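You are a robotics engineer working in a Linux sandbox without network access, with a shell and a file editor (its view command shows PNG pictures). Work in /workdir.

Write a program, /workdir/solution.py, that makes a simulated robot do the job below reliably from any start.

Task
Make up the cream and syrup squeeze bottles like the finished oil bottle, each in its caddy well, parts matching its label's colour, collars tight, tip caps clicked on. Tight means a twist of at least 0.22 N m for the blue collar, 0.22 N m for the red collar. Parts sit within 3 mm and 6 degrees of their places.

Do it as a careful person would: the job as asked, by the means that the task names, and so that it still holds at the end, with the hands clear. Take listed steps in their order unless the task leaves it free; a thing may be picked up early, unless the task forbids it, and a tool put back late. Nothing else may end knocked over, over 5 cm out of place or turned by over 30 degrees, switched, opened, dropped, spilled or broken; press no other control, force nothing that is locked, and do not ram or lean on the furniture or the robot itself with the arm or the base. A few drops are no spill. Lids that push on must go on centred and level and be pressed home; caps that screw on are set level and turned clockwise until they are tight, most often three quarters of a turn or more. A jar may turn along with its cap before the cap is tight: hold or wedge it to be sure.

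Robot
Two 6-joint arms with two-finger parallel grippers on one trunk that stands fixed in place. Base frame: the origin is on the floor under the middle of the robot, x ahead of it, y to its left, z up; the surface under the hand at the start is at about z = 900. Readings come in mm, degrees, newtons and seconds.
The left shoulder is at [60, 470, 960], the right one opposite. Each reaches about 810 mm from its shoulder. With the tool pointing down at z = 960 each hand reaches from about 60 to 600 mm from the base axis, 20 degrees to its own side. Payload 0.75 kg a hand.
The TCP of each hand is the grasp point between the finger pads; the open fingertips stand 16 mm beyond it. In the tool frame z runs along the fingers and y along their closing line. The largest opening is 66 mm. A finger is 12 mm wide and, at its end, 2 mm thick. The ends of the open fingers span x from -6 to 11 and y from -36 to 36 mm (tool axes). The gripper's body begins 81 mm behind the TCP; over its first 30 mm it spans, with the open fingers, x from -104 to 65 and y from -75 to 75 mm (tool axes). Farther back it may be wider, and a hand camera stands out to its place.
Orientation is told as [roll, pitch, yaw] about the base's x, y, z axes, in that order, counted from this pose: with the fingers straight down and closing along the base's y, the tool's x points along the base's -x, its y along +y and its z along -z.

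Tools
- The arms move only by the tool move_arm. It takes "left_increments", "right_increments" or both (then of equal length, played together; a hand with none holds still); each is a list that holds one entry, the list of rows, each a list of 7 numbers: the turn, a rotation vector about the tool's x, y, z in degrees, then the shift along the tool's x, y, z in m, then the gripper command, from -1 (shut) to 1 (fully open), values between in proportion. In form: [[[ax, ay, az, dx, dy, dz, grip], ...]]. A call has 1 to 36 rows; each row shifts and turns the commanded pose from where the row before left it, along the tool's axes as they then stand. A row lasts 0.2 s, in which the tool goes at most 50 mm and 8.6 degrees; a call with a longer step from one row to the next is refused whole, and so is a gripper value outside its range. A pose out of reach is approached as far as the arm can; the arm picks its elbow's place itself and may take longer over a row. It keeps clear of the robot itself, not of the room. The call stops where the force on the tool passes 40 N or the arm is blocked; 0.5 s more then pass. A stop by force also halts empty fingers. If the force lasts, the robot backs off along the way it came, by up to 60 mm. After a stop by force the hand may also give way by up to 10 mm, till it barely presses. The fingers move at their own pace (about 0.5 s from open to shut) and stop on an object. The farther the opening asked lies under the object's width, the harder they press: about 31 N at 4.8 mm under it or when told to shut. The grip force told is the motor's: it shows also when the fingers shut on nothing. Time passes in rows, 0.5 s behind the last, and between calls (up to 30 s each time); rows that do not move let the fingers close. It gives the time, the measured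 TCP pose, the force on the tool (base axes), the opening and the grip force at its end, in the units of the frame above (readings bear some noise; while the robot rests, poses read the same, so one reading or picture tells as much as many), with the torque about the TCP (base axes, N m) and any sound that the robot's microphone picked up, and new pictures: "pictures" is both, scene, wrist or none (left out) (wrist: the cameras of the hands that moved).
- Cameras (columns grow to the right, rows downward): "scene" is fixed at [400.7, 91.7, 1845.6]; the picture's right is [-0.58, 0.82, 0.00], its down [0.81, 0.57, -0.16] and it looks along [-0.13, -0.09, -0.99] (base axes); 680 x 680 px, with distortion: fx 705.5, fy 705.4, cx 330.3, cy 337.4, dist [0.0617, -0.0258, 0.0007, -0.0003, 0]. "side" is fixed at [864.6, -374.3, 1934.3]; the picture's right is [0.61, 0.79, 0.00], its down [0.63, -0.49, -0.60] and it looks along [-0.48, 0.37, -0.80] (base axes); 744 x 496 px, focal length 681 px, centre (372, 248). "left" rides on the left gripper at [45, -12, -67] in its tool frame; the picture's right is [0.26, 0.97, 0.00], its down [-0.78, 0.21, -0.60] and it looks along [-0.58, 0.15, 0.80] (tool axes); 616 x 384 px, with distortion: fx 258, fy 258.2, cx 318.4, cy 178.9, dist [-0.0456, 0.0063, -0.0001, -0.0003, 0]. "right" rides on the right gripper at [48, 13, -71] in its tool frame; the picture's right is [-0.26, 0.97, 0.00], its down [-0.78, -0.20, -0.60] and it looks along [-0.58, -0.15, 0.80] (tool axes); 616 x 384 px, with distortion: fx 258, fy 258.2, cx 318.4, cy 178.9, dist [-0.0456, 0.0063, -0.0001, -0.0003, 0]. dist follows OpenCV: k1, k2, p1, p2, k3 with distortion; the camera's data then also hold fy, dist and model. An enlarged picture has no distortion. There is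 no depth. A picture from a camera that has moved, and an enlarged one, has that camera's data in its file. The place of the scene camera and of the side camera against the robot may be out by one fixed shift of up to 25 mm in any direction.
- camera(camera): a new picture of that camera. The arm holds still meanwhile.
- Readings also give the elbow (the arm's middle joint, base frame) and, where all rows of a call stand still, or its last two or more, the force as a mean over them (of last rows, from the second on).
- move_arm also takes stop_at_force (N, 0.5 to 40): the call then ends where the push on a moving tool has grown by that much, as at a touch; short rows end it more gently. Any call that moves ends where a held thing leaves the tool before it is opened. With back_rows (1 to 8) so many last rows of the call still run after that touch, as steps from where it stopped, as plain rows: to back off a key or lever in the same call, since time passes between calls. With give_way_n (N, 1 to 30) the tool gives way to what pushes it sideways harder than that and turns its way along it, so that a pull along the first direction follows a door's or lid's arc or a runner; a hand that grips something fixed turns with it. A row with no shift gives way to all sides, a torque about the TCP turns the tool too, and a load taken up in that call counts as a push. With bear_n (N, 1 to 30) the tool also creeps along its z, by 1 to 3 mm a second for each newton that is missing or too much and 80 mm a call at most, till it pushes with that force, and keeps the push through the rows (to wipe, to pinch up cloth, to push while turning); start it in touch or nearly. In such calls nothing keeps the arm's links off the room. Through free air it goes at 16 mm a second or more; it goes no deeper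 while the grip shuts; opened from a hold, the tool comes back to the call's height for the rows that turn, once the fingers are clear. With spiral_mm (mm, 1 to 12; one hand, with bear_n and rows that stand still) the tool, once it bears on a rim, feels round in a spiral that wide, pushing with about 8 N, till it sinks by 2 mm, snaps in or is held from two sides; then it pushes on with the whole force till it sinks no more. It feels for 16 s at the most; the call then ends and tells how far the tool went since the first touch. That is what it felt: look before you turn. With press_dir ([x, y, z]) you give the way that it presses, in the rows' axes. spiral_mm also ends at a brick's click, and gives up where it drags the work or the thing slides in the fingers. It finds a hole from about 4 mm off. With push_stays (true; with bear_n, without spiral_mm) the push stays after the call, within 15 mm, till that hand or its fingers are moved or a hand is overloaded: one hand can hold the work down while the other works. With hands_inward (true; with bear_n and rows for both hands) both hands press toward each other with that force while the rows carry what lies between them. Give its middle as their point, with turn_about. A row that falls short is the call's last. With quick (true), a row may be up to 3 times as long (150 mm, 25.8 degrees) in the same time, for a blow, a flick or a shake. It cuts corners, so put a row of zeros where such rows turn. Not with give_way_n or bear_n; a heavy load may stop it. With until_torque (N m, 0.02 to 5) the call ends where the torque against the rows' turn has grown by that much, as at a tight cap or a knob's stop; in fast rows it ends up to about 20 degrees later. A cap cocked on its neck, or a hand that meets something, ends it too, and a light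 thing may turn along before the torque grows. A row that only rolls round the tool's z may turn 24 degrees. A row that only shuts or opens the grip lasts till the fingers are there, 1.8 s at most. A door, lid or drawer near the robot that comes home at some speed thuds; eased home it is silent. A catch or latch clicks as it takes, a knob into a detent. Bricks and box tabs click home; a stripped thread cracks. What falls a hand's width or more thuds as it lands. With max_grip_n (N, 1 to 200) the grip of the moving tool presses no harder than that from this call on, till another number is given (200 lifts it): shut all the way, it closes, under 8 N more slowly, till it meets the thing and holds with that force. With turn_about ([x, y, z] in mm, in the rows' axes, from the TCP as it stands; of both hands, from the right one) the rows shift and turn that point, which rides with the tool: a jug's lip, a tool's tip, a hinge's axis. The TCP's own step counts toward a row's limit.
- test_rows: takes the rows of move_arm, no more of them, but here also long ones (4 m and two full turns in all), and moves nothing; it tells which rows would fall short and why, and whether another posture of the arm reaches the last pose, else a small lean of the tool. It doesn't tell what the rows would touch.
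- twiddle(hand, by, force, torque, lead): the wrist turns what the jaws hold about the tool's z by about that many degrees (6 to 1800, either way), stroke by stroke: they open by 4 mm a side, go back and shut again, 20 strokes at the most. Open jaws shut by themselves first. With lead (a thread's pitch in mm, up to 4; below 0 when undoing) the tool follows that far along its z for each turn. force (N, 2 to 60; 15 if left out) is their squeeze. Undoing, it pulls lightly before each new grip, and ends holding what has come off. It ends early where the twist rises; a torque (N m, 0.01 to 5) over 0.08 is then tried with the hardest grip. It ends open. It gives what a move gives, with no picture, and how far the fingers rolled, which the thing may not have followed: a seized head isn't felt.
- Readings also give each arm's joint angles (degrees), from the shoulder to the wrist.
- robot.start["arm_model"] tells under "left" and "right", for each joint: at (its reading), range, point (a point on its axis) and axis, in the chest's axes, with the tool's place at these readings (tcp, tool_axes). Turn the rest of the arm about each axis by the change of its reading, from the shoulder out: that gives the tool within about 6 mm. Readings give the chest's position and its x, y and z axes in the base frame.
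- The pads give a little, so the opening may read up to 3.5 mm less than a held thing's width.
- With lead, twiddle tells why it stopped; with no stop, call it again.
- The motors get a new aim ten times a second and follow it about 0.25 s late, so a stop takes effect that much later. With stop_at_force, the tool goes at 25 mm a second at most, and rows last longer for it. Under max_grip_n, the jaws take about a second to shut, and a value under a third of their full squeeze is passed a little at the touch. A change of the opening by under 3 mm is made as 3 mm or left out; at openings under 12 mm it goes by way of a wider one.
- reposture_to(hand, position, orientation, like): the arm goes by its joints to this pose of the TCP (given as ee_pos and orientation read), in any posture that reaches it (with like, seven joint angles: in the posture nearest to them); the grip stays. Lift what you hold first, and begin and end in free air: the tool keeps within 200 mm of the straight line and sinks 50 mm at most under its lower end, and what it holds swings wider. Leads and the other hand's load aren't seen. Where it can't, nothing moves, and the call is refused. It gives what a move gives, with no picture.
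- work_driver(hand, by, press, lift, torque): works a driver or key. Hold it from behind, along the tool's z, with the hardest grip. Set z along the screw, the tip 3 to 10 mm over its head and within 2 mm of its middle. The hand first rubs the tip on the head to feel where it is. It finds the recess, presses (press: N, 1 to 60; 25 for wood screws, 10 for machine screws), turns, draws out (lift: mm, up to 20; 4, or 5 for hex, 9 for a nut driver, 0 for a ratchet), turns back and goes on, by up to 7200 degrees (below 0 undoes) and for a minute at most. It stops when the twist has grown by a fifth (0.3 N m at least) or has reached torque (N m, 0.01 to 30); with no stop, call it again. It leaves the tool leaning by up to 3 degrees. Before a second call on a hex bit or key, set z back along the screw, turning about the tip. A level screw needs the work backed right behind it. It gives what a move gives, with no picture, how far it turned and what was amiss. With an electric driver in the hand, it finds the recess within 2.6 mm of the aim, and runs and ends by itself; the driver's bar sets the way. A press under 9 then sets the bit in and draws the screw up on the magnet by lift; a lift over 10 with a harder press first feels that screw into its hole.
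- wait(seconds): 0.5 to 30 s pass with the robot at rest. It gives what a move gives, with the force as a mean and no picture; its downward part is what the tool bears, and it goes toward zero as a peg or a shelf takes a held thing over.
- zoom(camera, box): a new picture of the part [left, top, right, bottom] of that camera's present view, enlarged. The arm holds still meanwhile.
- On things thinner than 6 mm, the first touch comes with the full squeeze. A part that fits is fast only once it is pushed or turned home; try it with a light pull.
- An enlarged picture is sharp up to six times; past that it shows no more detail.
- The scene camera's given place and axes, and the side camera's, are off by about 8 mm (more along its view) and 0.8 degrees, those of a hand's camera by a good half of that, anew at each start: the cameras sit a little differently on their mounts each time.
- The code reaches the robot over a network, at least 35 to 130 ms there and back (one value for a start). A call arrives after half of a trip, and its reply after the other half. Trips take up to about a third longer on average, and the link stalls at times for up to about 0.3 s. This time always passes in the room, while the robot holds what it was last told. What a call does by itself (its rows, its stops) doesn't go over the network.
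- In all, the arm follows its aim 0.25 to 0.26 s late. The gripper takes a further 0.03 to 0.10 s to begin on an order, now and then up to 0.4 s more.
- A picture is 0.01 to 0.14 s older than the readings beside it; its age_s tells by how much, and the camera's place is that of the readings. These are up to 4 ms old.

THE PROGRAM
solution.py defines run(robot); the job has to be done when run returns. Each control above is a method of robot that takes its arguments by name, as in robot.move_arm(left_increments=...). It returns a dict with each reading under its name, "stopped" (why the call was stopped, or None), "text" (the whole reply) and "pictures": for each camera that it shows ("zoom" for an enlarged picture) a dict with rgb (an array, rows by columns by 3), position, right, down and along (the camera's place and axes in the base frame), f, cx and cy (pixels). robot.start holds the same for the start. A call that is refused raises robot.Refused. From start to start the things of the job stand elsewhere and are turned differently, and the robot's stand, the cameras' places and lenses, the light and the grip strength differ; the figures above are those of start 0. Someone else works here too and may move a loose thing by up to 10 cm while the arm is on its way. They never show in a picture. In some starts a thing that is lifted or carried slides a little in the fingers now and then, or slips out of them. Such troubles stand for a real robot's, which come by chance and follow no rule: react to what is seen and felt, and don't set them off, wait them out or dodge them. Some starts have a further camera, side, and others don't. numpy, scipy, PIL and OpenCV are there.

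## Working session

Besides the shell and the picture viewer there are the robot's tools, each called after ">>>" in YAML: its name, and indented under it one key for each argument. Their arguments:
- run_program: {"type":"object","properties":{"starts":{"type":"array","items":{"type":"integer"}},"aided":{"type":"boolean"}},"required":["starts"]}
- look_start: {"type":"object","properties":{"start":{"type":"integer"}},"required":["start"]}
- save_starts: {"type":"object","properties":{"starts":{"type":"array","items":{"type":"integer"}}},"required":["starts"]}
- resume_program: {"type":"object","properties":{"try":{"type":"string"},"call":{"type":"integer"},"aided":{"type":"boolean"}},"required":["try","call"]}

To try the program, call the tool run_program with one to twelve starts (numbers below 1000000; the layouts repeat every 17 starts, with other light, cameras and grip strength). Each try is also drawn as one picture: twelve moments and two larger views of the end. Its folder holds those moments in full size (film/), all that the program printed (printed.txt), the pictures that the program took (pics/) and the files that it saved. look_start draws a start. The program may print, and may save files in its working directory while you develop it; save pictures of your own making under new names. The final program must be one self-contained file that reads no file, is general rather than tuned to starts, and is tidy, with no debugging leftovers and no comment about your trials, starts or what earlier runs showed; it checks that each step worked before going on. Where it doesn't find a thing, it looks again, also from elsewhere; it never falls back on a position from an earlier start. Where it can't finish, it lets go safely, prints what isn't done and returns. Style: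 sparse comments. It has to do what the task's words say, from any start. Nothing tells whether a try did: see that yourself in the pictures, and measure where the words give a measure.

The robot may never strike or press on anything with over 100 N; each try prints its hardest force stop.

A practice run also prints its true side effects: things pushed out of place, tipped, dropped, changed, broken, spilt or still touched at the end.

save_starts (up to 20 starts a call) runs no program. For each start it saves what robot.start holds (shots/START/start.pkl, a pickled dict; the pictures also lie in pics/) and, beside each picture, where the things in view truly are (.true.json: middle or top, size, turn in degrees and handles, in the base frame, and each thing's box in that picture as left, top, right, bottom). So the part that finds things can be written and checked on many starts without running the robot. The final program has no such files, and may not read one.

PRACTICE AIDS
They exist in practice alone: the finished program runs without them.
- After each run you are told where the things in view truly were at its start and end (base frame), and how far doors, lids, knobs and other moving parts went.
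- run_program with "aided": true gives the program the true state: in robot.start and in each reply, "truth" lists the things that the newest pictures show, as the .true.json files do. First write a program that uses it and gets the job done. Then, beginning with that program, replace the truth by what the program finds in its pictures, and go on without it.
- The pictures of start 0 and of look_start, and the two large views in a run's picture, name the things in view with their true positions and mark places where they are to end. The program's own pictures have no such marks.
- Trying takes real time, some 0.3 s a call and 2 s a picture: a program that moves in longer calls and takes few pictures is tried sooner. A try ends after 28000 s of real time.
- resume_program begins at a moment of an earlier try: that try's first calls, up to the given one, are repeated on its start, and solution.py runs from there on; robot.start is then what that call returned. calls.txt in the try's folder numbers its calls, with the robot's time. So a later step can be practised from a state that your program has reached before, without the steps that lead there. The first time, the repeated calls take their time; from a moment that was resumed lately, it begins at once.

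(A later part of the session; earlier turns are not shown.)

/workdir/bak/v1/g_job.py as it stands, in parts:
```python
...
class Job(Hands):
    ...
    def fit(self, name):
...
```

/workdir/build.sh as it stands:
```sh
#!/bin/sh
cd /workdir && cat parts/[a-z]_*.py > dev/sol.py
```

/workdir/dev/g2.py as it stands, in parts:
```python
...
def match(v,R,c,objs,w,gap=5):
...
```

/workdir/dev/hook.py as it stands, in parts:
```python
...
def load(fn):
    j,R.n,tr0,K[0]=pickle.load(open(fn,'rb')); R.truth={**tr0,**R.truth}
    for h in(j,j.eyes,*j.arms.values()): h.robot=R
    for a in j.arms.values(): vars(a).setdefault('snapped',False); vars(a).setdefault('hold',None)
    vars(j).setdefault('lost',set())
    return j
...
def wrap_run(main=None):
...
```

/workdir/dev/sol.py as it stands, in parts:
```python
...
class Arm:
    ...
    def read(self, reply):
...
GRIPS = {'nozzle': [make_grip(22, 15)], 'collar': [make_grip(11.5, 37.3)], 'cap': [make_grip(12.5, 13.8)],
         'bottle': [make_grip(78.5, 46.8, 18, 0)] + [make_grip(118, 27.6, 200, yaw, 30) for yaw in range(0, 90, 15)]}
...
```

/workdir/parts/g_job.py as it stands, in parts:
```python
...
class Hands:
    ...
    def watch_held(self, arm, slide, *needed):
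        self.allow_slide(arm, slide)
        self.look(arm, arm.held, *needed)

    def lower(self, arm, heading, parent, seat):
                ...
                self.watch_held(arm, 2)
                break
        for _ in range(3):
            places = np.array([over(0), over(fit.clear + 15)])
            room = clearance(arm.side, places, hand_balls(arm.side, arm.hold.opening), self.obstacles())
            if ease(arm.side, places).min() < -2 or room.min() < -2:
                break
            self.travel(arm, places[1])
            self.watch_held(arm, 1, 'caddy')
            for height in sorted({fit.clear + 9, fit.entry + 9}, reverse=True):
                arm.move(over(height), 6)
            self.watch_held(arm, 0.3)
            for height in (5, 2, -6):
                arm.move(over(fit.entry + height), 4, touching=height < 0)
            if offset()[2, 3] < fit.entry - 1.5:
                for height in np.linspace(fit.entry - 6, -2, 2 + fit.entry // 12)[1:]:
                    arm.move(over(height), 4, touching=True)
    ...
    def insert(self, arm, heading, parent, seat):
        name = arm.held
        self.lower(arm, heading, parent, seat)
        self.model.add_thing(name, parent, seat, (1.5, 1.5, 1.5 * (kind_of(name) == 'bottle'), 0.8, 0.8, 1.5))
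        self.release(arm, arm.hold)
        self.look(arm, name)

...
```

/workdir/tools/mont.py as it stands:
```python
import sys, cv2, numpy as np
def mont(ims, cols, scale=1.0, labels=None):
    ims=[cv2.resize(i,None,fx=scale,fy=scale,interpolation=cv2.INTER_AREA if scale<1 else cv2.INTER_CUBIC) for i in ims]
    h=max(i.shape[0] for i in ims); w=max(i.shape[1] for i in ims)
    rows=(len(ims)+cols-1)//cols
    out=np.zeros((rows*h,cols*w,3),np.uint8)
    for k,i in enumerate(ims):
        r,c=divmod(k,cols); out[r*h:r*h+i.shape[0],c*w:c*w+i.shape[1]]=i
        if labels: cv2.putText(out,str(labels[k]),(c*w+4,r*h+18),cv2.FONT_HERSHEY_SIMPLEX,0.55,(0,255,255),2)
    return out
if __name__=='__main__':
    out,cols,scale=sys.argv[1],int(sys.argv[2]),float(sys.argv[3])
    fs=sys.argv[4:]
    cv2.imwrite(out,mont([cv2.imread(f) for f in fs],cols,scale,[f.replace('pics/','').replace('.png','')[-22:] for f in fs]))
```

```bash
cd /workdir && grep -n -B22 -A12 -m1 'left the tool' runs/019_start231/log.txt | cut -c1-230; echo;  grep -n -B22 -A6 -m1 'left the tool' runs/019_start226/log.txt | cut -c1-230
```

```text
48-[44 124s]     l 22 [334.1  52.  951.8 -56.7  21.1] miss [-2.16 -0.05 -1.94] turn 0.6 F [ 1.2 -1.9  5.3] Tz 0.02 w37.7 ++++-- 
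49-[45 124s]   pic24 left ccad:0.99/0.5 bcol:0.90/0.1 rcol:0.94/0.7 bnoz:0.91/0.8 rnoz:0.93/0.6 bbot:0.93/0.7 S4 
50-[46 127s]     l 4 [334.2  52.  935.8 -56.7  20.8] miss [-1.02  0.31 -0.78] turn 0.2 F [ 1.  -2.3  3.9] Tz -0.02 w37.7 ++++-+ 
51-[47 128s]     l 2 [334.2  52.  927.8 -56.7  20.8] miss [-0.32 -0.3   0.13] turn 0.1 F [ 1.8 -2.6  3.9] Tz -0.05 w37.7 +++--+ 
52-[48 129s]     l 3 [334.2  52.  918.8 -56.7  20.8] miss [-0.1   0.87 -2.77] turn 0.5 F [ 1.6 -0.6  8.3] Tz -0.02 w37.7 +++--+ T
53-[50 131s]     l 2 [332.2  55.  930.1 -56.7  20.8] miss [ 1.56 -0.54  4.45] turn 0.6 F [ 1.4 -1.8 -4.9] Tz 0.01 w60.6 ---++- 
54-[51 133s]     l 4 [325.4  65.4 965.8 -56.7  20.8] miss [ 1.38 -1.3   2.32] turn 0.1 F [-0.3 -1.  -5.7] Tz 0.01 w60.6 ---++- 
55-[52 133s]   pic25 left ccad:0.96/0.4 bcol:0.99/0.8 rcol:0.97/0.3 bnoz:0.88/0.4 rnoz:0.92/0.3 bbot:0.96/0.4 rbot:1.00/0.2 rcap:1.00/0.3 S1 
56-[52 133s]     blue collar in None local [335.11  49.97 900.  ] lean 0.0 | at [335.11  49.97 900.  ] lean 0.0 | true [341.0, 53.0] z900.0 yaw -122 tilt 0
57-[52 133s] == transfer blue bottle {'cost': 6.0, 'side': 'right', 'grip': 78.5, 'tilt': 49.0, 'take': -0.2, 'put': 89.3, 'spot': None} (checkpoint 52) real 269s cpu 49s pics 28
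58-[53 142s]     l 30 [ 230.  450. 1160.    0.   10.] miss [1.03 0.53 3.3 ] turn 0.4 F [ 1.2 -1.3 -6.5] Tz 0.06 w60.6 ---++- 
59-[54 149s]     r 29 [ 413.5 -107.7 1065.2   -0.2   49. ] miss [-1.55  3.2   3.11] turn 0.7 F [-4.9 -9.4 -3.1] Tz -0.07 w66.0 ++---+ 
60-[55 149s]   pic26 right bnoz:0.94/0.7 bbot:0.94/0.6 S1 
61-[56 153s]     r 7 [ 470.  -108.1 1016.    -0.1   49. ] miss [-1.58 -2.25 -3.35] turn 0.6 F [0.6 3.1 5.4] Tz -0.21 w66.0 -++--+ 
62-[57 153s]   pic27 right bnoz:0.90/0.4 bbot:0.93/0.4 S2 
63-[57 153s]     blue bottle in None local [ 510.84 -108.24  900.  ] lean 0.0 | at [ 510.84 -108.24  900.  ] lean 0.0 | true [518.0, -103.0] z900.0 yaw 1 tilt 0
64-[58 154s]     r 3 [ 488.8 -108.2  999.6   -0.1   49. ] miss [0.49 2.36 2.36] turn 0.9 F [-8.  -9.6 -1. ] Tz -0.19 w66.0 -+---- 
65-[59 156s]     r 2 [ 497.9 -108.2  991.8   -0.1   49. ] miss [ 0.75 -0.14  0.9 ] turn 0.3 F [-8.6 -9.2 -1.3] Tz -0.23 w66.0 -+---+ 
66-[60 157s]     r 1 [ 503.9 -108.2  986.5   -0.1   49. ] miss [ 0.38 -1.06  0.05] turn 0.2 F [-7.9 -9.5 -1.7] Tz 0.16 w66.0 -+---- 
67-[62 160s]     r 5 [ 503.9 -108.2 1011.5   -0.1   49. ] miss [0.21 0.41 7.69] turn 1.1 F [-0.3 -0.5 -9.4] Tz 0.23 w46.8 +--++- 
68-[63 160s]   pic28 right bnoz:0.90/0.7 bbot:0.89/0.7 S4 
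69-[63 160s]     blue bottle in right tool local [61.7  -0.18 61.56] lean 130.5 | at [ 508.24 -109.49  916.94] lean 1.5 | true [517.0, -103.0] z916.0 yaw 0 tilt 1
70:[64 164s] !! stopped=stopped in row 5 (right hand): the held thing left the tool; the commanded pose is now the measured one | right joints allow a turn about the tool's z of: [110.0, -230.0] stopped in row 5 (right hand): the 
71-[64 164s] TROUBLE stopped in row 5 (right hand): the held thing left the tool; the commanded pose is now the measured one
72-[66 173s]     r 28 [ 374.4 -281.8 1016.9  122.    49.5] miss [ 2.74 -0.72  6.17] turn 1.7 F [-11.4  -0.9  -1.9] Tz -0.23 w0.0 -+--+- 
73-[67 173s]   pic29 right ccad:0.83/1.0 goil:1.00/1.4 S1 FAILED {'red nozzle': 0.73, 'blue bottle': 0.33}
74-[67 173s]   pic30 retrace right red nozzle False 0.24
75-[67 173s]   pic31 retrace right blue bottle False 0.09
76-[68 177s]     r 4 [ 374.5 -281.9 1000.9  122.    49.5] miss [-3.34  0.29 -2.23] turn 0.6 F [0.8 0.2 4.7] Tz 0.18 w0.0 -++--- 
77-[69 179s]     r 2 [ 374.5 -281.9  992.9  122.    49.5] miss [-0.95 -0.15 -0.25] turn 0.3 F [ 1.7 -0.5  4.5] Tz 0.18 w0.0 -+++-- 
78-[70 180s]     r 3 [ 374.5 -281.9  983.9  122.    49.5] miss [-0.07 -0.32 -0.78] turn 0.3 F [1.8 0.8 4.3] Tz 0.22 w0.0 -+++-- T
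79-[72 182s]     r 2 [ 378.5 -288.3  992.4  122.    49.5] miss [1.5  0.06 2.97] turn 0.7 F [-1.5  1.4 -7.4] Tz -0.18 w65.5 ----++ 
80-[73 184s]     r 4 [ 392.6 -310.9 1018.1  122.    49.5] miss [0.73 0.75 1.36] turn 0.2 F [-12.   -0.4  -2.9] Tz -0.14 w65.5 -+-+++ 
81-[74 184s]   pic32 right ccad:0.79/0.9 bcol:0.87/1.0 bnoz:0.88/0.8 rbot:0.92/1.0 S1 
82-[74 184s]   pic33 retrace right red nozzle False 0.23

365-[290 630s]     caddy in None local [446.9  151.75 900.  ] lean 0.0 | at [446.9  151.75 900.  ] lean 0.0 | true [448.0, 147.0] z900.0 yaw 166 tilt 0
366-[292 638s]     l 24 [ 398.4  -49.  1017.4  -38.3   35.8] miss [-1.04 -0.02  1.98] turn 0.6 F [  9.6 -16.9   0.8] Tz 0.08 w46.7 +-+--+ 
367-[293 638s]   pic118 left rcol:0.99/0.9 bbot:0.92/0.8 rbot:0.93/0.1 S4 
368-[294 641s]     l 4 [ 398.3  -49.1 1001.4  -38.5   35.8] miss [ 0.56 -1.57  1.33] turn 0.3 F [  9.6 -16.3   0.4] Tz 0.08 w46.7 +-+--+ 
369-[295 642s]     l 2 [398.3 -49.1 993.4 -38.5  35.8] miss [0.5  0.02 0.17] turn 0.3 F [  9.  -16.1  -1.2] Tz 0.09 w46.7 +-+--+ 
370-[296 644s]     l 3 [398.3 -49.1 984.4 -38.5  35.8] miss [ 0.25  0.92 -4.76] turn 0.6 F [  7.8 -13.8   0.3] Tz 0.05 w46.7 +-+--+ T
371-[298 646s]     l 2 [393.8 -45.4 994.5 -38.5  35.8] miss [-0.84  0.25 -5.57] turn 0.8 F [ 0.7  0.4 -5.1] Tz -0.08 w65.6 +--++- 
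372-[299 647s]     l 4 [ 377.8  -32.7 1025.9  -38.5   35.8] miss [-0.61  0.92 -2.74] turn 0.7 F [  7.6 -12.8   1.6] Tz -0.09 w65.6 +-++++ 
373-[300 647s]   pic119 left rcol:0.97/0.3 bbot:0.84/0.2 rbot:0.85/1.8 S2 
374-[300 647s]     red bottle in None local [402.45 -52.86 900.  ] lean 0.0 | at [402.45 -52.86 900.  ] lean 0.0 | true [403.0, -57.0] z900.0 yaw -39 tilt 0
375-[300 647s] == transfer blue bottle {'cost': 0.3, 'side': 'left', 'grip': 78.5, 'tilt': 35.0, 'take': -44.1, 'put': -13.8, 'spot': None} (checkpoint 300) real 1136s cpu 182s pics 101
376-[301 652s]     l 13 [ 430.9  104.4 1086.3  -44.1   35. ] miss [ 1.01 -1.85  0.81] turn 0.2 F [ 8.1 -8.9  3.1] Tz 0.04 w65.6 --++-- 
377-[302 652s]   pic120 left ccad:0.91/0.7 bbot:0.90/0.6 rbot:0.94/0.6 S2 
378-[303 655s]     l 6 [ 461.8   74.5 1024.8  -44.2   35. ] miss [ 1.51 -0.77 -0.45] turn 0.5 F [-6.7  7.7 -1.2] Tz 0.01 w65.6 ++---- 
379-[304 655s]   pic121 left ccad:1.00/0.3 bbot:0.90/0.5 rbot:0.90/0.3 S2 
380-[304 655s]     blue bottle in None local [483.45  53.16 900.  ] lean 0.0 | at [483.45  53.16 900.  ] lean 0.0 | true [485.0, 48.0] z900.0 yaw -135 tilt 0
381-[305 657s]     l 3 [ 471.8   64.5 1004.3  -44.2   35. ] miss [0.74 1.14 0.37] turn 0.2 F [-8.   8.4 -1.7] Tz 0.04 w65.6 -+-+-- 
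382-[306 658s]     l 2 [476.7  59.7 994.5 -44.2  35. ] miss [ 0.83 -0.47 -0.33] turn 0.3 F [-8.5  6.7 -0.2] Tz 0.03 w65.6 -+-+-- 
383-[307 659s]     l 1 [480.   56.5 988.  -44.2  35. ] miss [ 0.36 -0.04  0.4 ] turn 0.2 F [-7.7  6.6 -0.8] Tz 0.03 w65.6 -+-+-- 
384-[309 663s]     l 5 [ 480.    56.5 1013.   -44.2   35. ] miss [-0.44  0.25  8.7 ] turn 0.9 F [ 1.2 -1.5 -8.4] Tz -0.01 w46.7 ---++- 
385-[310 663s]   pic122 left ccad:1.00/0.4 bbot:0.97/1.6 rbot:0.88/0.4 S3 
386-[310 663s]     blue bottle in left tool local [50.83 -0.23 73.64] lean 143.9 | at [480.32  56.28 915.16] lean 1.8 | true [483.0, 50.0] z915.0 yaw -135 tilt 1
387:[311 667s] !! stopped=stopped in row 4 (left hand): the held thing left the tool; the commanded pose is now the measured one | left joints allow a turn about the tool's z of: [170.0, -170.0] stopped in row 4 (left hand): the h
388-[311 667s] TROUBLE stopped in row 4 (left hand): the held thing left the tool; the commanded pose is now the measured one
389-[314 677s]     l 33 [ 230.  450. 1160.    0.   10.] miss [-1.03  2.4   3.21] turn 0.2 F [ 1.1 -1.1 -5.1] Tz 0.01 w16.0 ---++- 
390-[315 677s]   pic123 scene ccad:0.98/0.2 goil:1.00/0.3 bcol:1.00/0.3 rcol:0.97/0.3 bnoz:0.99/0.2 rnoz:0.94/0.3 rbot:0.81/0.5 bcap:1.00/0.2 rcap:1.00/0.3 S8 
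391-[316 677s]   pic124 side ccad:0.98/0.1 goil:0.94/0.1 bcol:0.97/0.1 rcol:1.00/0.1 bnoz:0.94/0.0 rnoz:0.90/0.1 rbot:0.96/0.1 bcap:0.97/0.1 rcap:1.00/0.1 S1 
392-[317 677s]   pic125 confirm side blue bottle [481.5   47.36 900.  ] True 0.94
393-[317 677s] == transfer blue bottle {'cost': 0.3, 'side': 'left', 'grip': 78.5, 'tilt': 35.0, 'take': -34.4, 'put': -13.9, 'spot': None} (checkpoint 317) real 1184s cpu 188s pics 107
```

```bash
cd /workdir && cat > dev/s1.py <<'E'
import glob,re,numpy as np,sys
for d in sorted(sum((glob.glob('/workdir/runs/%s*'%p) for p in sys.argv[1:]),[])):
    last={}; out=[]; lifts=0
    for l in open(d+'/log.txt'):
        if '== transfer' in l: last={}; lifts+=1
        if 'left the tool' in l and 'TROUBLE' in l: out.append('OUT@%d'%lifts)
        m=re.match(r'\[(\d+) \d+s\]\s+(\w+ \w+) in (\w+) tool local \[([^\]]*)\] lean ([\d.]+).*true \[.*\] z([\d.]+)',l)
        if m:
            p=np.array(m[4].split(),float); n=m[2]
            if n in last and np.linalg.norm(p-last[n][0])>2.2: out.append('%s@%d/%s:%.0fmm,%.0fdeg'%(n,lifts,m[1],np.linalg.norm(p-last[n][0]),float(m[5])-last[n][1]))
            if n not in last and 'bottle' in n and float(m[6])<910: out.append('%s@%d low %s'%(n,lifts,m[6]))
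            last[n]=p,float(m[5])
    print(d[-12:],lifts,out)
E
python dev/s1.py 017 018 019; grep -n "caddy in None" runs/019_start226/log.txt | cut -c1-200 | awk 'NR%2==1' | head -20
```

```text
017_start205 9 []
017_start206 15 []
017_start208 10 ['red bottle@6/374:6mm,0deg', 'red bottle@6/385:2mm,-2deg']
017_start214 16 []
017_start215 9 []
017_start219 10 []
018_start206 8 []
018_start207 8 ['blue bottle@5/290:3mm,-2deg']
018_start208 0 []
018_start209 10 ['blue bottle@1/41:5mm,0deg']
018_start210 10 []
018_start211 8 ['red bottle@1/40:3mm,-0deg']
018_start212 8 []
018_start213 8 []
018_start216 15 ['red bottle@2/83:6mm,-5deg', 'red bottle@2/86:6mm,5deg']
018_start217 9 ['OUT@1', 'blue nozzle@7/322:4mm,0deg']
018_start218 8 []
018_start220 8 []
019_start208 15 ['red bottle@6/182:5mm,0deg']
019_start216 12 ['red bottle@5/162:2mm,-2deg']
019_start221 9 ['red bottle@2/78:2mm,-2deg', 'blue bottle@3/94:3mm,-0deg']
019_start222 14 []
019_start226 20 ['blue bottle@3 low 901.0', 'blue bottle@3/89:7mm,1deg', 'OUT@11', 'blue bottle@14/393:3mm,0deg', 'red bottle@16/439:4mm,0deg', 'red bottle@19/525:5mm,-0deg']
019_start227 17 []
019_start229 8 []
019_start231 3 ['OUT@2']
019_start232 18 ['red bottle@1/68:4mm,2deg', 'red bottle@4/153:6mm,0deg', 'red bottle@5 low 901.0', 'blue bottle@8/241:7mm,-1deg']
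019_start234 13 ['red bottle@4/141:6mm,-0deg', 'blue collar@8/254:5mm,-3deg']
019_start235 8 ['red bottle@1/44:6mm,-0deg']
019_start236 11 ['blue nozzle@9/373:3mm,0deg']
59:[45 123s]     caddy in None local [531.05 142.71 900.  ] lean 0.0 | at [531.05 142.71 900.  ] lean 0.0 | true [531.0, 139.0] z900.0 yaw 168 tilt 0
115:[89 196s]     caddy in None local [530.58 143.46 900.  ] lean 0.0 | at [530.58 143.46 900.  ] lean 0.0 | true [448.0, 147.0] z900.0 yaw 166 tilt 0
197:[156 350s]     caddy in None local [447.71 151.19 900.  ] lean 0.0 | at [447.71 151.19 900.  ] lean 0.0 | true [448.0, 147.0] z900.0 yaw 166 tilt 0
254:[204 441s]     caddy in None local [447.33 151.48 900.  ] lean 0.0 | at [447.33 151.48 900.  ] lean 0.0 | true [448.0, 147.0] z900.0 yaw 166 tilt 0
337:[267 592s]     caddy in None local [446.99 151.66 900.  ] lean 0.0 | at [446.99 151.66 900.  ] lean 0.0 | true [448.0, 147.0] z900.0 yaw 166 tilt 0
412:[332 710s]     caddy in None local [446.69 151.83 900.  ] lean 0.0 | at [446.69 151.83 900.  ] lean 0.0 | true [448.0, 147.0] z900.0 yaw 166 tilt 0
491:[395 857s]     caddy in None local [446.64 151.88 900.  ] lean 0.0 | at [446.64 151.88 900.  ] lean 0.0 | true [448.0, 147.0] z900.0 yaw 166 tilt 0
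547:[441 936s]     caddy in None local [446.66 151.87 900.  ] lean 0.0 | at [446.66 151.87 900.  ] lean 0.0 | true [448.0, 147.0] z900.0 yaw 166 tilt 0
601:[485 1014s]     caddy in None local [446.6  151.91 900.  ] lean 0.0 | at [446.6  151.91 900.  ] lean 0.0 | true [448.0, 147.0] z900.0 yaw 166 tilt 0
678:[547 1164s]     caddy in None local [446.63 151.87 900.  ] lean 0.0 | at [446.63 151.87 900.  ] lean 0.0 | true [448.0, 147.0] z900.0 yaw 166 tilt 0
```

View /workdir/runs/019_start231/film.png

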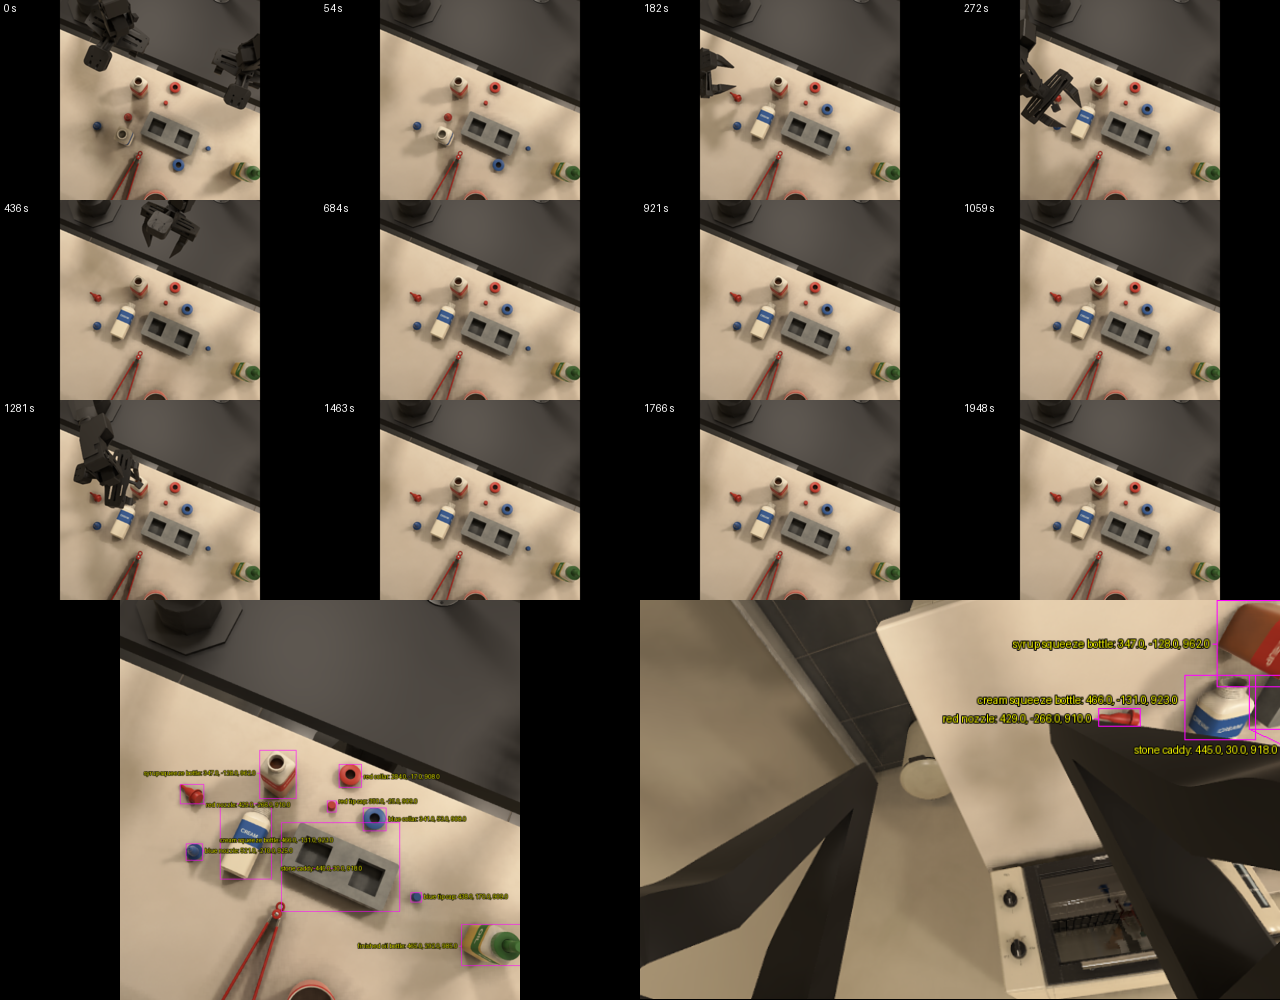

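```bash
cd /workdir && ls runs | tr '\n' ' '; echo; for d in runs/00* runs/01[0-6]*; do echo -n "$(basename $d): "; grep -o 'max_grip_n[^,}]*' $d/calls.txt 2>/dev/null | sort | uniq -c | tr '\n' ' '; echo; done; python - <<'E'
import pickle
for d,a,b,s in(('019_start231',60,66,'right'),('019_start226',307,314,'left'),('019_start226',82,90,'left')):
    L=pickle.load(open('/workdir/runs/%s/log.pkl'%d,'rb'))
    for i in range(a-1,b):
        k,kw,r=L[i]; print(i+1,k,{x:(len(y[0]) if 'incr' in x else y) for x,y in kw.items()},r.get('time_s'),r.get(s+'_ee_pos'),r.get(s+'_grip_width'),r.get(s+'_gripper_force'),r.get('stopped'),[ (t['name'][:5],t['centre'],t.get('tilt')) for t in r.get('truth',[]) if 'squeeze' in t['name']] if k!='move_arm' else '')
    print()
E
grep -B6 -A1 -h '^\[44 .*red bottle in' runs/019_start235/log.txt | cut -c1-200
```

```text
002_start0 003_start0 004_start0 004_start12 004_start16 004_start3 005_start0 005_start12 005_start16 005_start3 006_start2 007_start0 008_start0 009_start0 010_start0 011_start0 012_start102 012_start103 012_start104 012_start105 012_start106 012_start107 012_start108 012_start109 012_start110 013_start111 013_start112 013_start113 013_start114 013_start115 013_start116 013_start117 013_start118 014_start0 015_start0 016_start0 017_start205 017_start206 017_start208 017_start214 017_start215 017_start219 018_start206 018_start207 018_start208 018_start209 018_start210 018_start211 018_start212 018_start213 018_start216 018_start217 018_start218 018_start220 019_start208 019_start216 019_start221 019_start222 019_start226 019_start227 019_start229 019_start231 019_start232 019_start234 019_start235 019_start236 
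002_start0: 
003_start0: 
004_start0: 
004_start12: 
004_start16: 
004_start3: 
005_start0: 
005_start12: 
005_start16: 
005_start3: 
006_start2: 
007_start0: 
008_start0: 
009_start0: 
010_start0: 
011_start0: 
012_start102: 
012_start103: 
012_start104: 
012_start105: 
012_start106: 
012_start107: 
012_start108: 
012_start109: 
012_start110: 
013_start111: 
013_start112: 
013_start113: 
013_start114: 
013_start115: 
013_start116: 
013_start117: 
013_start118: 
014_start0: 
015_start0: 
016_start0: 
60 move_arm {'right_increments': 2} 156.7 [499.4, -95.1, 985.4] 66.0 0.0 None 
61 move_arm {'right_increments': 1, 'max_grip_n': 18} 158.2 [500.5, -95.6, 985.4] 46.8 16.1 None 
62 move_arm {'right_increments': 7} 160.2 [500.2, -96.1, 1003.2] 46.8 16.3 None 
63 camera {'camera': 'right'} None None None None None [('cream', [517.0, -103.0, 979.0], 1), ('syrup', [347.0, -128.0, 962.0], 0)]
64 move_arm {'right_increments': 25} 164.0 [495.9, -97.7, 1084.0] 28.3 0.1 stopped in row 5 (right hand): the held thing left the tool; the commanded pose is now the measured one 
65 move_arm {'right_increments': 1, 'max_grip_n': 18} 164.8 [495.7, -97.0, 1083.4] 8.6 0.1 None 
66 move_arm {'right_increments': 30} 172.8 [382.6, -273.9, 1012.8] 0.0 25.9 None 

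307 move_arm {'left_increments': 2} 659.4 [481.9, 51.2, 985.6] 65.6 0.0 None 
308 move_arm {'left_increments': 1, 'max_grip_n': 18} 661.0 [483.6, 49.9, 987.2] 46.7 16.3 None 
309 move_arm {'left_increments': 7} 663.1 [482.8, 51.1, 1002.4] 46.7 16.2 None 
310 camera {'camera': 'left'} None None None None None [('cream', [483.0, 50.0, 977.0], 1), ('syrup', [403.0, -57.0, 962.0], 0)]
311 move_arm {'left_increments': 17} 666.6 [478.6, 59.1, 1080.5] 17.0 0.0 stopped in row 4 (left hand): the held thing left the tool; the commanded pose is now the measured one 
312 move_arm {'left_increments': 1, 'max_grip_n': 18} 667.4 [478.4, 59.3, 1080.5] 0.0 6.8 None 
313 move_arm {'left_increments': 1, 'max_grip_n': 200} 668.4 [478.5, 59.2, 1081.0] 16.0 0.1 None 
314 move_arm {'left_increments': 35} 676.8 [233.7, 446.3, 1156.3] 16.0 0.0 None 

82 move_arm {'left_increments': 2} 181.4 [482.4, 50.8, 985.7] 65.6 0.2 None 
83 move_arm {'left_increments': 1, 'max_grip_n': 18} 183.0 [483.0, 50.3, 986.1] 46.7 16.7 None 
84 move_arm {'left_increments': 7} 185.1 [483.0, 51.9, 1003.2] 47.0 15.1 None 
85 camera {'camera': 'left'} None None None None None [('cream', [482.0, 52.0, 963.0], 0), ('syrup', [455.0, -108.0, 962.0], 0)]
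86 move_arm {'left_increments': 14} 191.9 [518.5, 146.0, 1059.5] 47.0 15.2 None 
87 camera {'camera': 'left'} None None None None None [('cream', [517.0, 145.0, 1018.0], 0), ('syrup', [455.0, -108.0, 962.0], 0)]
88 move_arm {'left_increments': 14} 196.5 [576.7, 128.0, 1053.6] 46.7 14.5 None 
89 camera {'camera': 'left'} None None None None None [('cream', [576.0, 127.0, 1006.0], 1), ('syrup', [455.0, -108.0, 962.0], 0)]
90 move_arm {'left_increments': 1, 'max_grip_n': 18} 199.0 [576.6, 128.2, 1054.1] 46.7 14.3 None 

[39 96s]     r 1 [ 331.3 -465.9  988.    -9.6   35. ] miss [ 0.66 -0.05  0.28] turn 0.2 F [-2.   1.   5.5] Tz -0.07 w66.0 -++--+ 
[41 100s]     r 5 [ 331.3 -465.9 1013.    -9.6   35. ] miss [2.3  0.72 6.53] turn 1.1 F [ 2.2 -0.7 -9.4] Tz 0.07 w46.7 +--++- 
[42 100s]   pic23 right rbot:0.90/1.0 S1 
[42 100s]     red bottle in right tool local [45.8   0.19 72.95] lean 144.4 | at [ 331.53 -466.99  919.62] lean 1.6 | true [333.0, -466.0] z919.0 yaw 80 tilt 1
[43 108s]     r 24 [ 340.2 -247.  1042.     8.    35.6] miss [-1.68  0.72 -1.04] turn 0.3 F [-0.5 -1.2  0.9] Tz -0.12 w46.7 +++--+ 
[44 108s]   pic24 right ccad:1.00/0.1 rnoz:0.72/0.2 rbot:0.88/6.3 rcap:1.00/0.1 S20 
[44 108s]     red bottle in right tool local [50.27 -0.01 77.41] lean 143.9 | at [ 345.95 -246.97  950.29] lean 0.5 | true [346.0, -246.0] z950.0 yaw 98 tilt 0
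[45 112s]     r 10 [ 403.6 -237.9 1043.2    8.    36.1] miss [-0.86 -1.42 -1.49] turn 0.5 F [0.3 1.4 3.3] Tz -0.12 w46.7 -++--+ 
```

```bash
cd /workdir && python - <<'E'
import pickle,glob
for f in sorted(glob.glob('/workdir/runs/0[01]*/*.pkl')):
    if 'ck_' in f or f.split('/')[-2][:3]>'016' or f.split('/')[-2][:3] in('012','013'): continue
    try:
        L=pickle.load(open(f,'rb'))
        o=[]
        for k,kw,r in L:
            for s in('left','right'):
                if 44<r.get(s+'_grip_width',0)<48 and s+'_increments' in kw and r[s+'_gripper_force']>5: o.append((r[s+'_grip_width'],round(r[s+'_gripper_force'])))
        print(f[14:],len(L),sorted(set(o))[:8])
    except Exception as e: print(f[14:],repr(e)[:60])
E
head -c 600 runs/007_start0/calls.txt; grep -rn "max_grip" dev/[gkm]*.py dev/base.py | head
```

```text
003_start0/log.pkl ValueError('too many values to unpack (expected 3)')
004_start0/log.pkl ValueError('too many values to unpack (expected 3)')
004_start0/truth.pkl ValueError('too many values to unpack (expected 3)')
004_start12/log.pkl ValueError('too many values to unpack (expected 3)')
004_start12/truth.pkl ValueError('too many values to unpack (expected 3)')
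004_start16/log.pkl ValueError('too many values to unpack (expected 3)')
004_start16/truth.pkl ValueError('too many values to unpack (expected 3)')
004_start3/log.pkl ValueError('too many values to unpack (expected 3)')
004_start3/truth.pkl ValueError('too many values to unpack (expected 3)')
005_start0/log.pkl ValueError('too many values to unpack (expected 3)')
005_start12/log.pkl ValueError('too many values to unpack (expected 3)')
005_start16/log.pkl ValueError('too many values to unpack (expected 3)')
005_start3/log.pkl ValueError('too many values to unpack (expected 3)')
006_start2/log.pkl ValueError('too many values to unpack (expected 3)')
006_start2/steps.pkl TypeError('cannot unpack non-iterable int object')
007_start0/log.pkl 54 [(46.8, 15), (46.8, 16)]
007_start0/s1.pkl ModuleNotFoundError("No module named 'sol'")
007_start0/s2.pkl ModuleNotFoundError("No module named 'sol'")
007_start0/s3.pkl ModuleNotFoundError("No module named 'sol'")
007_start0/s4.pkl ModuleNotFoundError("No module named 'sol'")
008_start0/log.pkl 68 []
008_start0/s5.pkl ModuleNotFoundError("No module named 'sol'")
008_start0/s6.pkl ModuleNotFoundError("No module named 'sol'")
008_start0/s7.pkl ModuleNotFoundError("No module named 'sol'")
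009_start0/k0.pkl ModuleNotFoundError("No module named 'sol'")
009_start0/k1.pkl ModuleNotFoundError("No module named 'sol'")
009_start0/k2.pkl ModuleNotFoundError("No module named 'sol'")
009_start0/k3.pkl ModuleNotFoundError("No module named 'sol'")
009_start0/k4.pkl ModuleNotFoundError("No module named 'sol'")
009_start0/k5.pkl ModuleNotFoundError("No module named 'sol'")
009_start0/k6.pkl ModuleNotFoundError("No module named 'sol'")
009_start0/k7.pkl ModuleNotFoundError("No module named 'sol'")
009_start0/k8.pkl ModuleNotFoundError("No module named 'sol'")
009_start0/k9.pkl ModuleNotFoundError("No module named 'sol'")
009_start0/log.pkl 124 []
010_start0/log.pkl 75 []
010_start0/s10.pkl ModuleNotFoundError("No module named 'sol'")
010_start0/s8.pkl ModuleNotFoundError("No module named 'sol'")
010_start0/s9.pkl ModuleNotFoundError("No module named 'sol'")
011_start0/log.pkl 51 []
014_start0/log.pkl 46 [(46.8, 18), (46.8, 19)]
015_start0/log.pkl 773 [(46.8, 18), (46.8, 19)]
016_start0/log.pkl 282 [(46.8, 18), (46.8, 19)]
1 1.3 s move_arm
2 4.8 s move_arm
3 6.0 s move_arm
4 9.9 s move_arm
5 10.0 s camera
6 11.6 s camera
7 13.8 s move_arm
8 16.7 s move_arm
9 16.9 s camera
10 20.7 s move_arm
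11 23.2 s move_arm
12 23.3 s camera
13 25.3 s move_arm
14 30.1 s move_arm
15 30.1 s camera
16 32.3 s move_arm
17 36.9 s move_arm
18 37.0 s camera
19 37.7 s zoom
20 39.0 s move_arm
21 40.0 s move_arm
22 40.7 s move_arm
23 41.5 s move_arm
24 42.4 s move_arm
25 43.1 s move_arm
26 44.7 s move_arm
27 46.1 s move_arm
28 46.2 s camera
29 47.1 s zoom
30 51.5 s move_arm
31 51.6 s camera
32 53.0 s move_arm
33 53.8 s move_arm
34 54.6 s 
```

```bash
cd /workdir && cat > dev/s2.py <<'E'
import pickle,glob,numpy as np,sys
for d in sorted(sum((glob.glob('/workdir/runs/%s*'%p) for p in sys.argv[1:]),[])):
    L=pickle.load(open(d+'/log.pkl','rb')); last={}; ee={}; held=False
    hist=[]
    for i,(k,kw,r) in enumerate(L):
        for s in('left','right'):
            if s+'_increments' in kw: hist.append((i+1,s,np.array(r[s+'_ee_pos']),r[s+'_gripper_force']))
        for t in r.get('truth',[]) or []:
            n=t['name']; c=np.array(t['centre'])
            if n in last and np.linalg.norm(c-last[n][1])>12 and abs(c[2]-last[n][1][2])<1.5:
                h=[x for x in hist if x[0]>=last[n][0]-1]
                if not any(x[3]>5 and np.linalg.norm(x[2][:2]-last[n][1][:2])<25 and x[2][2]-last[n][1][2]<45 for x in h) and c[2]<990:
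                    print(d[-12:],n,'calls',last[n][0],i+1,last[n][1][:2],c[:2],'hand dist',[(x[0],int(np.linalg.norm(x[2]-last[n][1])),'H'*int(x[3]>5)) for x in h][-6:])
            last[n]=i+1,c
E
python dev/s2.py 015 016 017 018 019
```

```text
017_start214 red nozzle calls 376 377 [ 451. -126.] [ 388. -125.] hand dist [(375, 136, ''), (377, 62, '')]
017_start219 blue nozzle calls 310 311 [530. 201.] [586. 277.] hand dist [(309, 136, ''), (311, 62, '')]
018_start216 red nozzle calls 404 405 [ 278. -169.] [ 297. -225.] hand dist [(403, 117, ''), (405, 41, '')]
019_start216 blue nozzle calls 170 171 [337. 204.] [398. 197.] hand dist [(169, 123, ''), (171, 47, '')]
019_start222 blue collar calls 222 223 [345.  23.] [336. 101.] hand dist [(221, 135, ''), (223, 56, '')]
019_start226 stone caddy calls 79 80 [531. 139.] [475. 144.] hand dist [(78, 142, ''), (80, 128, '')]
019_start226 stone caddy calls 80 81 [475. 144.] [448. 147.] hand dist [(80, 118, ''), (81, 115, '')]
019_start227 red nozzle calls 241 242 [ 481. -111.] [ 452. -179.] hand dist [(240, 132, ''), (242, 55, '')]
```

```bash
cd /workdir && python - <<'E'
p='parts/g_job.py'; s=open(p).read()
s=s.replace("self.watch_held(arm, 1, 'caddy')","self.watch_held(arm, 1)")
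open(p,'w').write(s)
E
./build.sh; cat > solution.py <<'E'
import sys; sys.path.insert(0,'/workdir/dev')
import hook, sol
sol.GRIPS['bottle'][0].force=200
def main(r):
    j=hook.load('/workdir/runs/019_start231/ck_52.pkl')
    j.fit('blue bottle')
run=hook.wrap_run(main)
E
```

```text
(no output)
```

>>> resume_program:
  try: "019_start231"
  call: 52
  aided: true

```text
start 231: the program ran to its end; ended at 163 s after 12 calls; force stops 0; side effects: none; picture: runs/020_start231/film.png
truly, at the start (base frame, mm): stone caddy middle [445.0, 30.0, 918.0], turned -90.0 degrees; cream squeeze bottle middle [518.0, -103.0, 962.0], turned 1.0 degrees; blue nozzle middle [521.0, -210.0, 925.0], turned 130.0 degrees; syrup squeeze bottle middle [347.0, -128.0, 962.0], turned -103.0 degrees; red nozzle middle [451.0, -126.0, 925.0], turned 155.0 degrees; blue collar middle [529.0, 97.0, 908.0], turned -69.0 degrees; blue tip cap middle [438.0, 170.0, 909.0], turned -75.0 degrees; red collar middle [284.0, -17.0, 908.0], turned 106.0 degrees; red tip cap middle [350.0, -25.0, 909.0], turned -18.0 degrees; finished oil bottle middle [465.0, 292.0, 985.0], turned -96.0 degrees; top baking cabinet drawer middle [477.0, -220.0, 779.0], slid to 0.0 (shut 0.0, open 475.0); mug middle [660.0, 90.0, 947.0], turned 110.0 degrees
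truly, at the end (base frame, mm): stone caddy middle [445.0, 30.0, 918.0], turned -90.0 degrees; cream squeeze bottle middle [517.0, -110.0, 962.0], turned -2.0 degrees; blue nozzle middle [521.0, -210.0, 925.0], turned 130.0 degrees; syrup squeeze bottle middle [347.0, -128.0, 962.0], turned -103.0 degrees; red nozzle middle [451.0, -126.0, 925.0], turned 155.0 degrees; blue collar middle [341.0, 53.0, 908.0], turned -122.0 degrees; blue tip cap middle [438.0, 170.0, 909.0], turned -75.0 degrees; red collar middle [284.0, -17.0, 908.0], turned 106.0 degrees; red tip cap middle [350.0, -25.0, 909.0], turned -18.0 degrees; tongs middle [686.0, -21.0, 915.0], turned 0.0 degrees; mug middle [660.0, 90.0, 947.0], turned 110.0 degrees; toaster oven door middle [797.0, -261.0, 1043.0], turned to -0.0 degrees (shut 0.0, open 88.0); finished oil bottle middle [465.0, 292.0, 985.0], turned -96.0 degrees; steel vanilla cup middle [615.0, 432.0, 953.0], turned -90.0 degrees
truly, parts that move: top baking cabinet drawer slides from 0 (shut) to 475 (open) mm: 0 at the start, 0 to 0 on the way, 0 at the end; toaster oven temperature dial turns from 0 (shut) to 270 (open) degrees: 0 at the start, 0 to 0 on the way, 0 at the end; toaster oven door turns from 0 (shut) to 88 (open) degrees: -0 at the start, -0 to -0 on the way, -0 at the end; toaster oven timer dial turns from 0 (shut) to 270 (open) degrees: 0 at the start, 0 to 0 on the way, 0 at the end; dial turns from 0 (shut) to 355 (open) degrees: 0 at the start, 0 to 0 on the way, 0 at the end; second baking cabinet drawer slides from 0 (shut) to 475 (open) mm: 0 at the start, 0 to 0 on the way, 0 at the end
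[64 163s] CRASH Trouble('stopped in row 5 (right hand): the held thing left the tool; the commanded pose is now the measured one') [('main', 6), ('fit', 1682), ('transfer', 1665), ('insert', 1442), ('lower', 1408), ('travel', 1298), ('follow', 1069), ('send', 1028), ('halt', 1038)]
[64 163s] end real 44s cpu 7s pics 4
```

```bash
cd /workdir && grep -n -B5 -m2 'no free way' runs/019_start231/log.txt | cut -c1-200; echo; grep -n -B5 -A4 -m1 'no free way' runs/019_start232/log.txt | cut -c1-220; echo; grep -n -B5 -A6 'red bottle does not' runs/019_start232/log.txt | cut -c1-220;  echo; grep -n -B5 -A3 'red cap does not' runs/019_start236/log.txt | cut -c1-220; echo; grep -n -B5 -A3 'blue collar does not' runs/019_start208/log.txt | cut -c1-220; grep -c 'confirm.*True' runs/019_start231/log.txt;  grep 'confirm.*True' runs/019_start231/log.txt | tail -8
```

```text
235-[187 557s]     r 37 [ 314.3 -407.7 1096.1   87.9   19.8] miss [-1.4  -1.26  7.5 ] turn 1.2 F [2.1 1.4 3.8] Tz -0.10 w65.5 -++++- 
236-[188 557s]   pic147 right ccad:0.93/0.7 goil:0.86/1.1 bcol:0.75/0.8 rcol:1.00/0.8 rbot:0.90/0.6 S2 
237-[188 557s]   pic148 retrace right red nozzle False 0.00
238-[189 557s]   pic149 confirm right red nozzle [ 424.81 -258.5   900.  ] False 0.20
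239-[189 557s]   pic150 retrace right blue bottle False 0.15
240:[189 557s] TROUBLE there is no free way for the arm
--
322-[250 757s]   pic210 confirm scene red nozzle [ 423.21 -258.24  900.  ] False 0.44
323-[250 757s] TROUBLE the red nozzle does not show where it should
324-[251 767s]     r 19 [ 230. -450. 1160.   -0.   10.] miss [ 0.48 -0.96  2.31] turn 0.7 F [ 2.4  1.  -4. ] Tz 0.03 w65.5 ---++- 
325-[252 767s]   pic211 scene ccad:1.00/0.0 goil:0.88/0.0 bcol:0.95/0.0 rcol:0.97/0.0 bnoz:0.98/0.0 rbot:0.88/0.0 bcap:1.00/0.0 rcap:1.00/0.0 S0 FAILED {'blue bottle': 0.91}
326-[253 767s]   pic212 confirm scene red nozzle [ 423.21 -258.24  900.  ] False 0.43
327:[253 767s] TROUBLE there is no free way for the arm

31-[29 69s]   pic18 right ccad:1.00/4.1 goil:0.87/6.2 bcol:0.83/5.6 bnoz:0.94/2.3 rnoz:0.91/3.2 bbot:0.87/5.5 rbot:0.88/2.7 bcap:0.94/4.4 rcap:1.00/3.1 S6 
32-[29 69s]   pic19 right r-1:0.96/0.0 r1:0.99/0.0 S3 
33-[29 69s]   pic20 scene ccad:0.94/0.8 goil:0.85/1.0 bcol:1.00/1.0 rcol:1.00/0.7 bnoz:0.96/0.7 rnoz:0.99/0.8 bbot:0.85/0.9 rbot:0.75/0.7 bcap:1.00/0.8 rcap:1.00/0.8 S17 
34-[31 84s]     r 49 [ 596.2 -161.8 1094.7 -130.6  -40.4] miss [  0.2   -0.71 -12.91] turn 1.3 F [15.7  6.1  7.1] Tz 0.07 w65.9 +-++-- 
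35-[32 84s]   pic21 right ccad:0.89/0.7 goil:0.87/0.6 bcol:0.99/0.9 bnoz:0.94/0.8 rnoz:0.88/1.0 bbot:0.89/0.6 rbot:0.76/0.9 rcap:1.00/0.7 S6 
36:[33 84s] TROUBLE there is no free way for the arm
37-[33 84s] == survey  (checkpoint 33) real 172s cpu 30s pics 24
38-[35 96s]     r 41 [ 230. -450. 1160.   -0.   10.] miss [-1.81 -1.66  3.26] turn 0.5 F [5.9 1.3 7.3] Tz -0.01 w65.9 --++-- 
39-[36 96s]   pic22 scene ccad:0.94/0.1 goil:0.85/0.1 bcol:1.00/0.2 rcol:1.00/0.1 bnoz:0.96/0.1 rnoz:0.98/0.1 bbot:0.87/0.1 rbot:0.75/0.1 bcap:1.00/0.1 rcap:1.00/0.1 S2 
40-[37 100s]     l 9 [ 210.  270. 1160.  -20.   30.] miss [-0.19 -1.32  3.26] turn 0.7 F [-1.2  5.1 -5. ] Tz 0.07 w65.9 ++---+ 

196-[169 403s]     r 2 [430.1   0.3 993.3  39.9  42. ] miss [-0.48 -0.21  0.15] turn 0.2 F [-8.  -9.6 -1.9] Tz -0.09 w65.8 -+-+-- 
197-[170 404s]     r 1 [434.2   3.7 987.3  39.9  42. ] miss [-0.28  0.38 -0.04] turn 0.3 F [ -8.1 -10.6  -0.6] Tz -0.07 w65.8 -+-+-- 
198-[172 408s]     r 5 [ 434.2    3.7 1012.3   39.9   42. ] miss [ 0.42 -0.39  0.  ] turn 0.4 F [-1.8 -2.9 -8.3] Tz 0.00 w46.7 +--++- 
199-[173 408s]   pic68 right ccad:1.00/0.1 goil:1.00/0.2 S1 FAILED {'red bottle': 0.79}
200-[173 408s]   pic69 retrace right red bottle False 0.22
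201:[173 408s] TROUBLE the red bottle does not show where it should
202-[173 408s]     red bottle in right tool local [55.86 -0.12 68.16] lean 137.8 | at [436.4    6.64 924.  ] lean 0.1 | true [440.0, 8.0] z901.0 yaw -51 tilt 1
203-[175 412s]     r 1 [ 433.5    3.3 1018.    39.1   42.2] miss [-0.89  0.37  1.01] turn 0.4 F [-1.7 -3.4 -8.5] Tz 0.01 w46.7 +---++ 
204-[176 412s]   pic70 right ccad:1.00/0.3 goil:1.00/0.2 S2 
205-[176 412s]   pic71 retrace right red bottle False 0.36
206-[177 416s]     r 4 [ 433.5    3.3 1002.    39.1   42.2] miss [-2.48 -2.81 -8.39] turn 1.5 F [ 9.7 13.   1.9] Tz -0.07 w46.7 +-+--+ 
207-[178 417s]     r 2 [433.5   3.3 994.   39.1  42.2] miss [ -3.08  -4.   -16.21] turn 1.9 F [ 1.1  2.3 12.7] Tz -0.15 w46.7 +++--+ 

272-[256 476s]   pic65 right ccad:0.96/0.3 bnoz:0.75/0.4 bcap:1.00/0.4 rcap:0.65/1.6 S3 
273-[256 476s]     red cap in right tool local [ 7.83 -0.1  20.23] lean 145.4 | at [351.7   89.33 924.91] lean 0.8 | true [353.0, 90.0] z925.0 yaw -81 tilt 0
274-[257 482s]     r 19 [ 379.9 -103.  1113.6   48.8   34.6] miss [ 0.91 -0.14 -1.85] turn 0.3 F [ 3.1  3.5 -3.2] Tz -0.01 w13.8 ---++- 
275-[258 482s]   pic66 right ccad:0.96/0.4 goil:0.93/0.5 bcol:0.98/0.4 rcol:0.97/0.3 bnoz:0.82/0.5 rnoz:0.85/0.3 rbot:0.93/0.4 S3 FAILED {'red cap': 0.75}
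276-[258 482s]   pic67 retrace right red cap False 0.35
277:[258 482s] TROUBLE the red cap does not show where it should
278-[258 482s]     red cap in right tool local [ 7.83 -0.1  20.23] lean 145.4 | at [ 382.56 -100.21 1093.65] lean 0.3 | true [384.0, -99.0] z1093.0 yaw -83 tilt 0
279-[260 491s]     r 21 [347.6  85.6 951.1  62.6  34.6] miss [-1.51 -0.98 -3.37] turn 0.4 F [1.5 2.3 4.5] Tz -0.01 w13.8 ++++-- 
280-[261 491s]   pic68 right ccad:1.00/0.1 goil:0.84/0.2 bcol:0.72/0.1 bcap:1.00/0.2 S1 
--
297-[276 512s]   pic72 right ccad:1.00/0.3 bnoz:0.79/0.2 bcap:1.00/0.3 rcap:0.67/1.5 S2 
298-[276 512s]     red cap in right tool local [ 8.4  -0.06 19.98] lean 145.2 | at [351.41  89.97 923.51] lean 0.2 | true [353.0, 91.0] z923.0 yaw -68 tilt 1
299-[277 518s]     r 19 [ 379.8 -102.5 1113.7   48.9   34.8] miss [ 0.46 -0.92 -2.74] turn 0.9 F [ 3.4  5.5 -0.8] Tz -0.05 w13.5 ---++- 
300-[278 518s]   pic73 right ccad:0.96/0.2 goil:0.95/0.2 bcol:0.98/0.2 rcol:0.97/0.2 bnoz:0.85/0.2 rnoz:0.88/0.2 rbot:0.92/0.2 S2 FAILED {'red cap': 0.74}
301-[278 518s]   pic74 retrace right red cap False 0.28
302:[278 518s] TROUBLE the red cap does not show where it should
303-[278 518s]     red cap in right tool local [ 8.4  -0.06 19.98] lean 145.2 | at [ 382.65  -98.97 1094.67] lean 0.8 | true [384.0, -98.0] z1094.0 yaw -70 tilt 0
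304-[280 526s]     r 14 [ 405.5 -270.4  951.2    5.7   34.8] miss [-0.18  0.62  0.28] turn 0.1 F [-0.2  1.6  4.8] Tz -0.13 w13.5 -++--+ 
305-[281 526s]   pic75 right  S0 

573-[503 970s]     caddy in None local [468.16  64.29 900.  ] lean 0.0 | at [468.16  64.29 900.  ] lean 0.0 | true [465.0, 70.0] z900.0 yaw 104 tilt 0
574-[504 973s]     r 2 [ 476.    12.9 1101.6   49.3   49. ] miss [ 0.09 -0.96 -4.91] turn 0.6 F [ 9.8 12.9  5.5] Tz 0.03 w37.8 --++-- 
575-[505 976s]     r 7 [ 475.8   12.9 1065.6   49.3   49. ] miss [0.85 0.03 2.78] turn 0.5 F [11.5 13.6  4.4] Tz 0.00 w37.8 +-+--+ 
576-[506 976s]   pic147 right rcol:0.76/0.2 bnoz:0.80/0.2 rnoz:0.73/0.2 bbot:0.73/0.1 rbot:0.94/0.3 S4 FAILED {'blue collar': 0.9}
577-[506 976s]   pic148 retrace right blue collar False 0.52
578:[506 976s] TROUBLE the blue collar does not show where it should
579-[506 976s]     blue collar in right tool local [10.14  0.   17.97] lean 131.0 | at [ 478.4    17.68 1043.72] lean 0.5 | true [476.0, 24.0] z1043.0 yaw -140 tilt 1
580-[508 986s]     r 25 [354.8 144.5 949.4  52.3  49. ] miss [-0.55  1.37  4.76] turn 0.5 F [-1.3 -3.   2.2] Tz -0.13 w37.2 +++--+ 
581-[509 986s]   pic149 right ccad:0.84/0.8 goil:0.69/0.8 bcap:0.73/1.3 S15 
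11
[7 13s]   pic5 confirm scene red collar [269.58 -13.65 900.  ] True 0.92
[8 13s]   pic6 confirm scene blue nozzle [ 507.23 -208.83  900.  ] True 0.98
[9 13s]   pic7 confirm scene red nozzle [ 437.63 -123.41  900.  ] True 0.99
[10 13s]   pic8 confirm scene red bottle [ 332.55 -126.33  900.  ] True 0.94
[11 13s]   pic9 confirm scene blue cap [425.54 172.75 900.  ] True 0.90
[12 13s]   pic10 confirm scene red cap [336.91 -21.95 900.  ] True 1.00
[20 38s]   pic13 confirm left blue bottle [ 518.69 -108.59  900.  ] True 0.92
[125 342s]   pic85 confirm left blue nozzle [ 512.48 -217.93  900.  ] True 0.61
```

```bash
cd /workdir && python tools/mont.py view/a.png 3 0.8 runs/019_start236/dbg/065.jpg runs/019_start236/dbg/066.jpg runs/019_start236/dbg/067.jpg runs/019_start208/dbg/147.jpg runs/019_start208/dbg/148.jpg runs/019_start232/dbg/069.jpg; ls runs/019_start236/pics | sed -n '60,75p' | tr '\n' ' '
```

```text
069_right.png 074_right.json 074_right.png 077_right.json 077_right.png 080_right.json 080_right.png 088_right.json 088_right.png 091_right.json 091_right.png 093_right.json 093_right.png 095_right.json 095_right.png 101_right.json 
```

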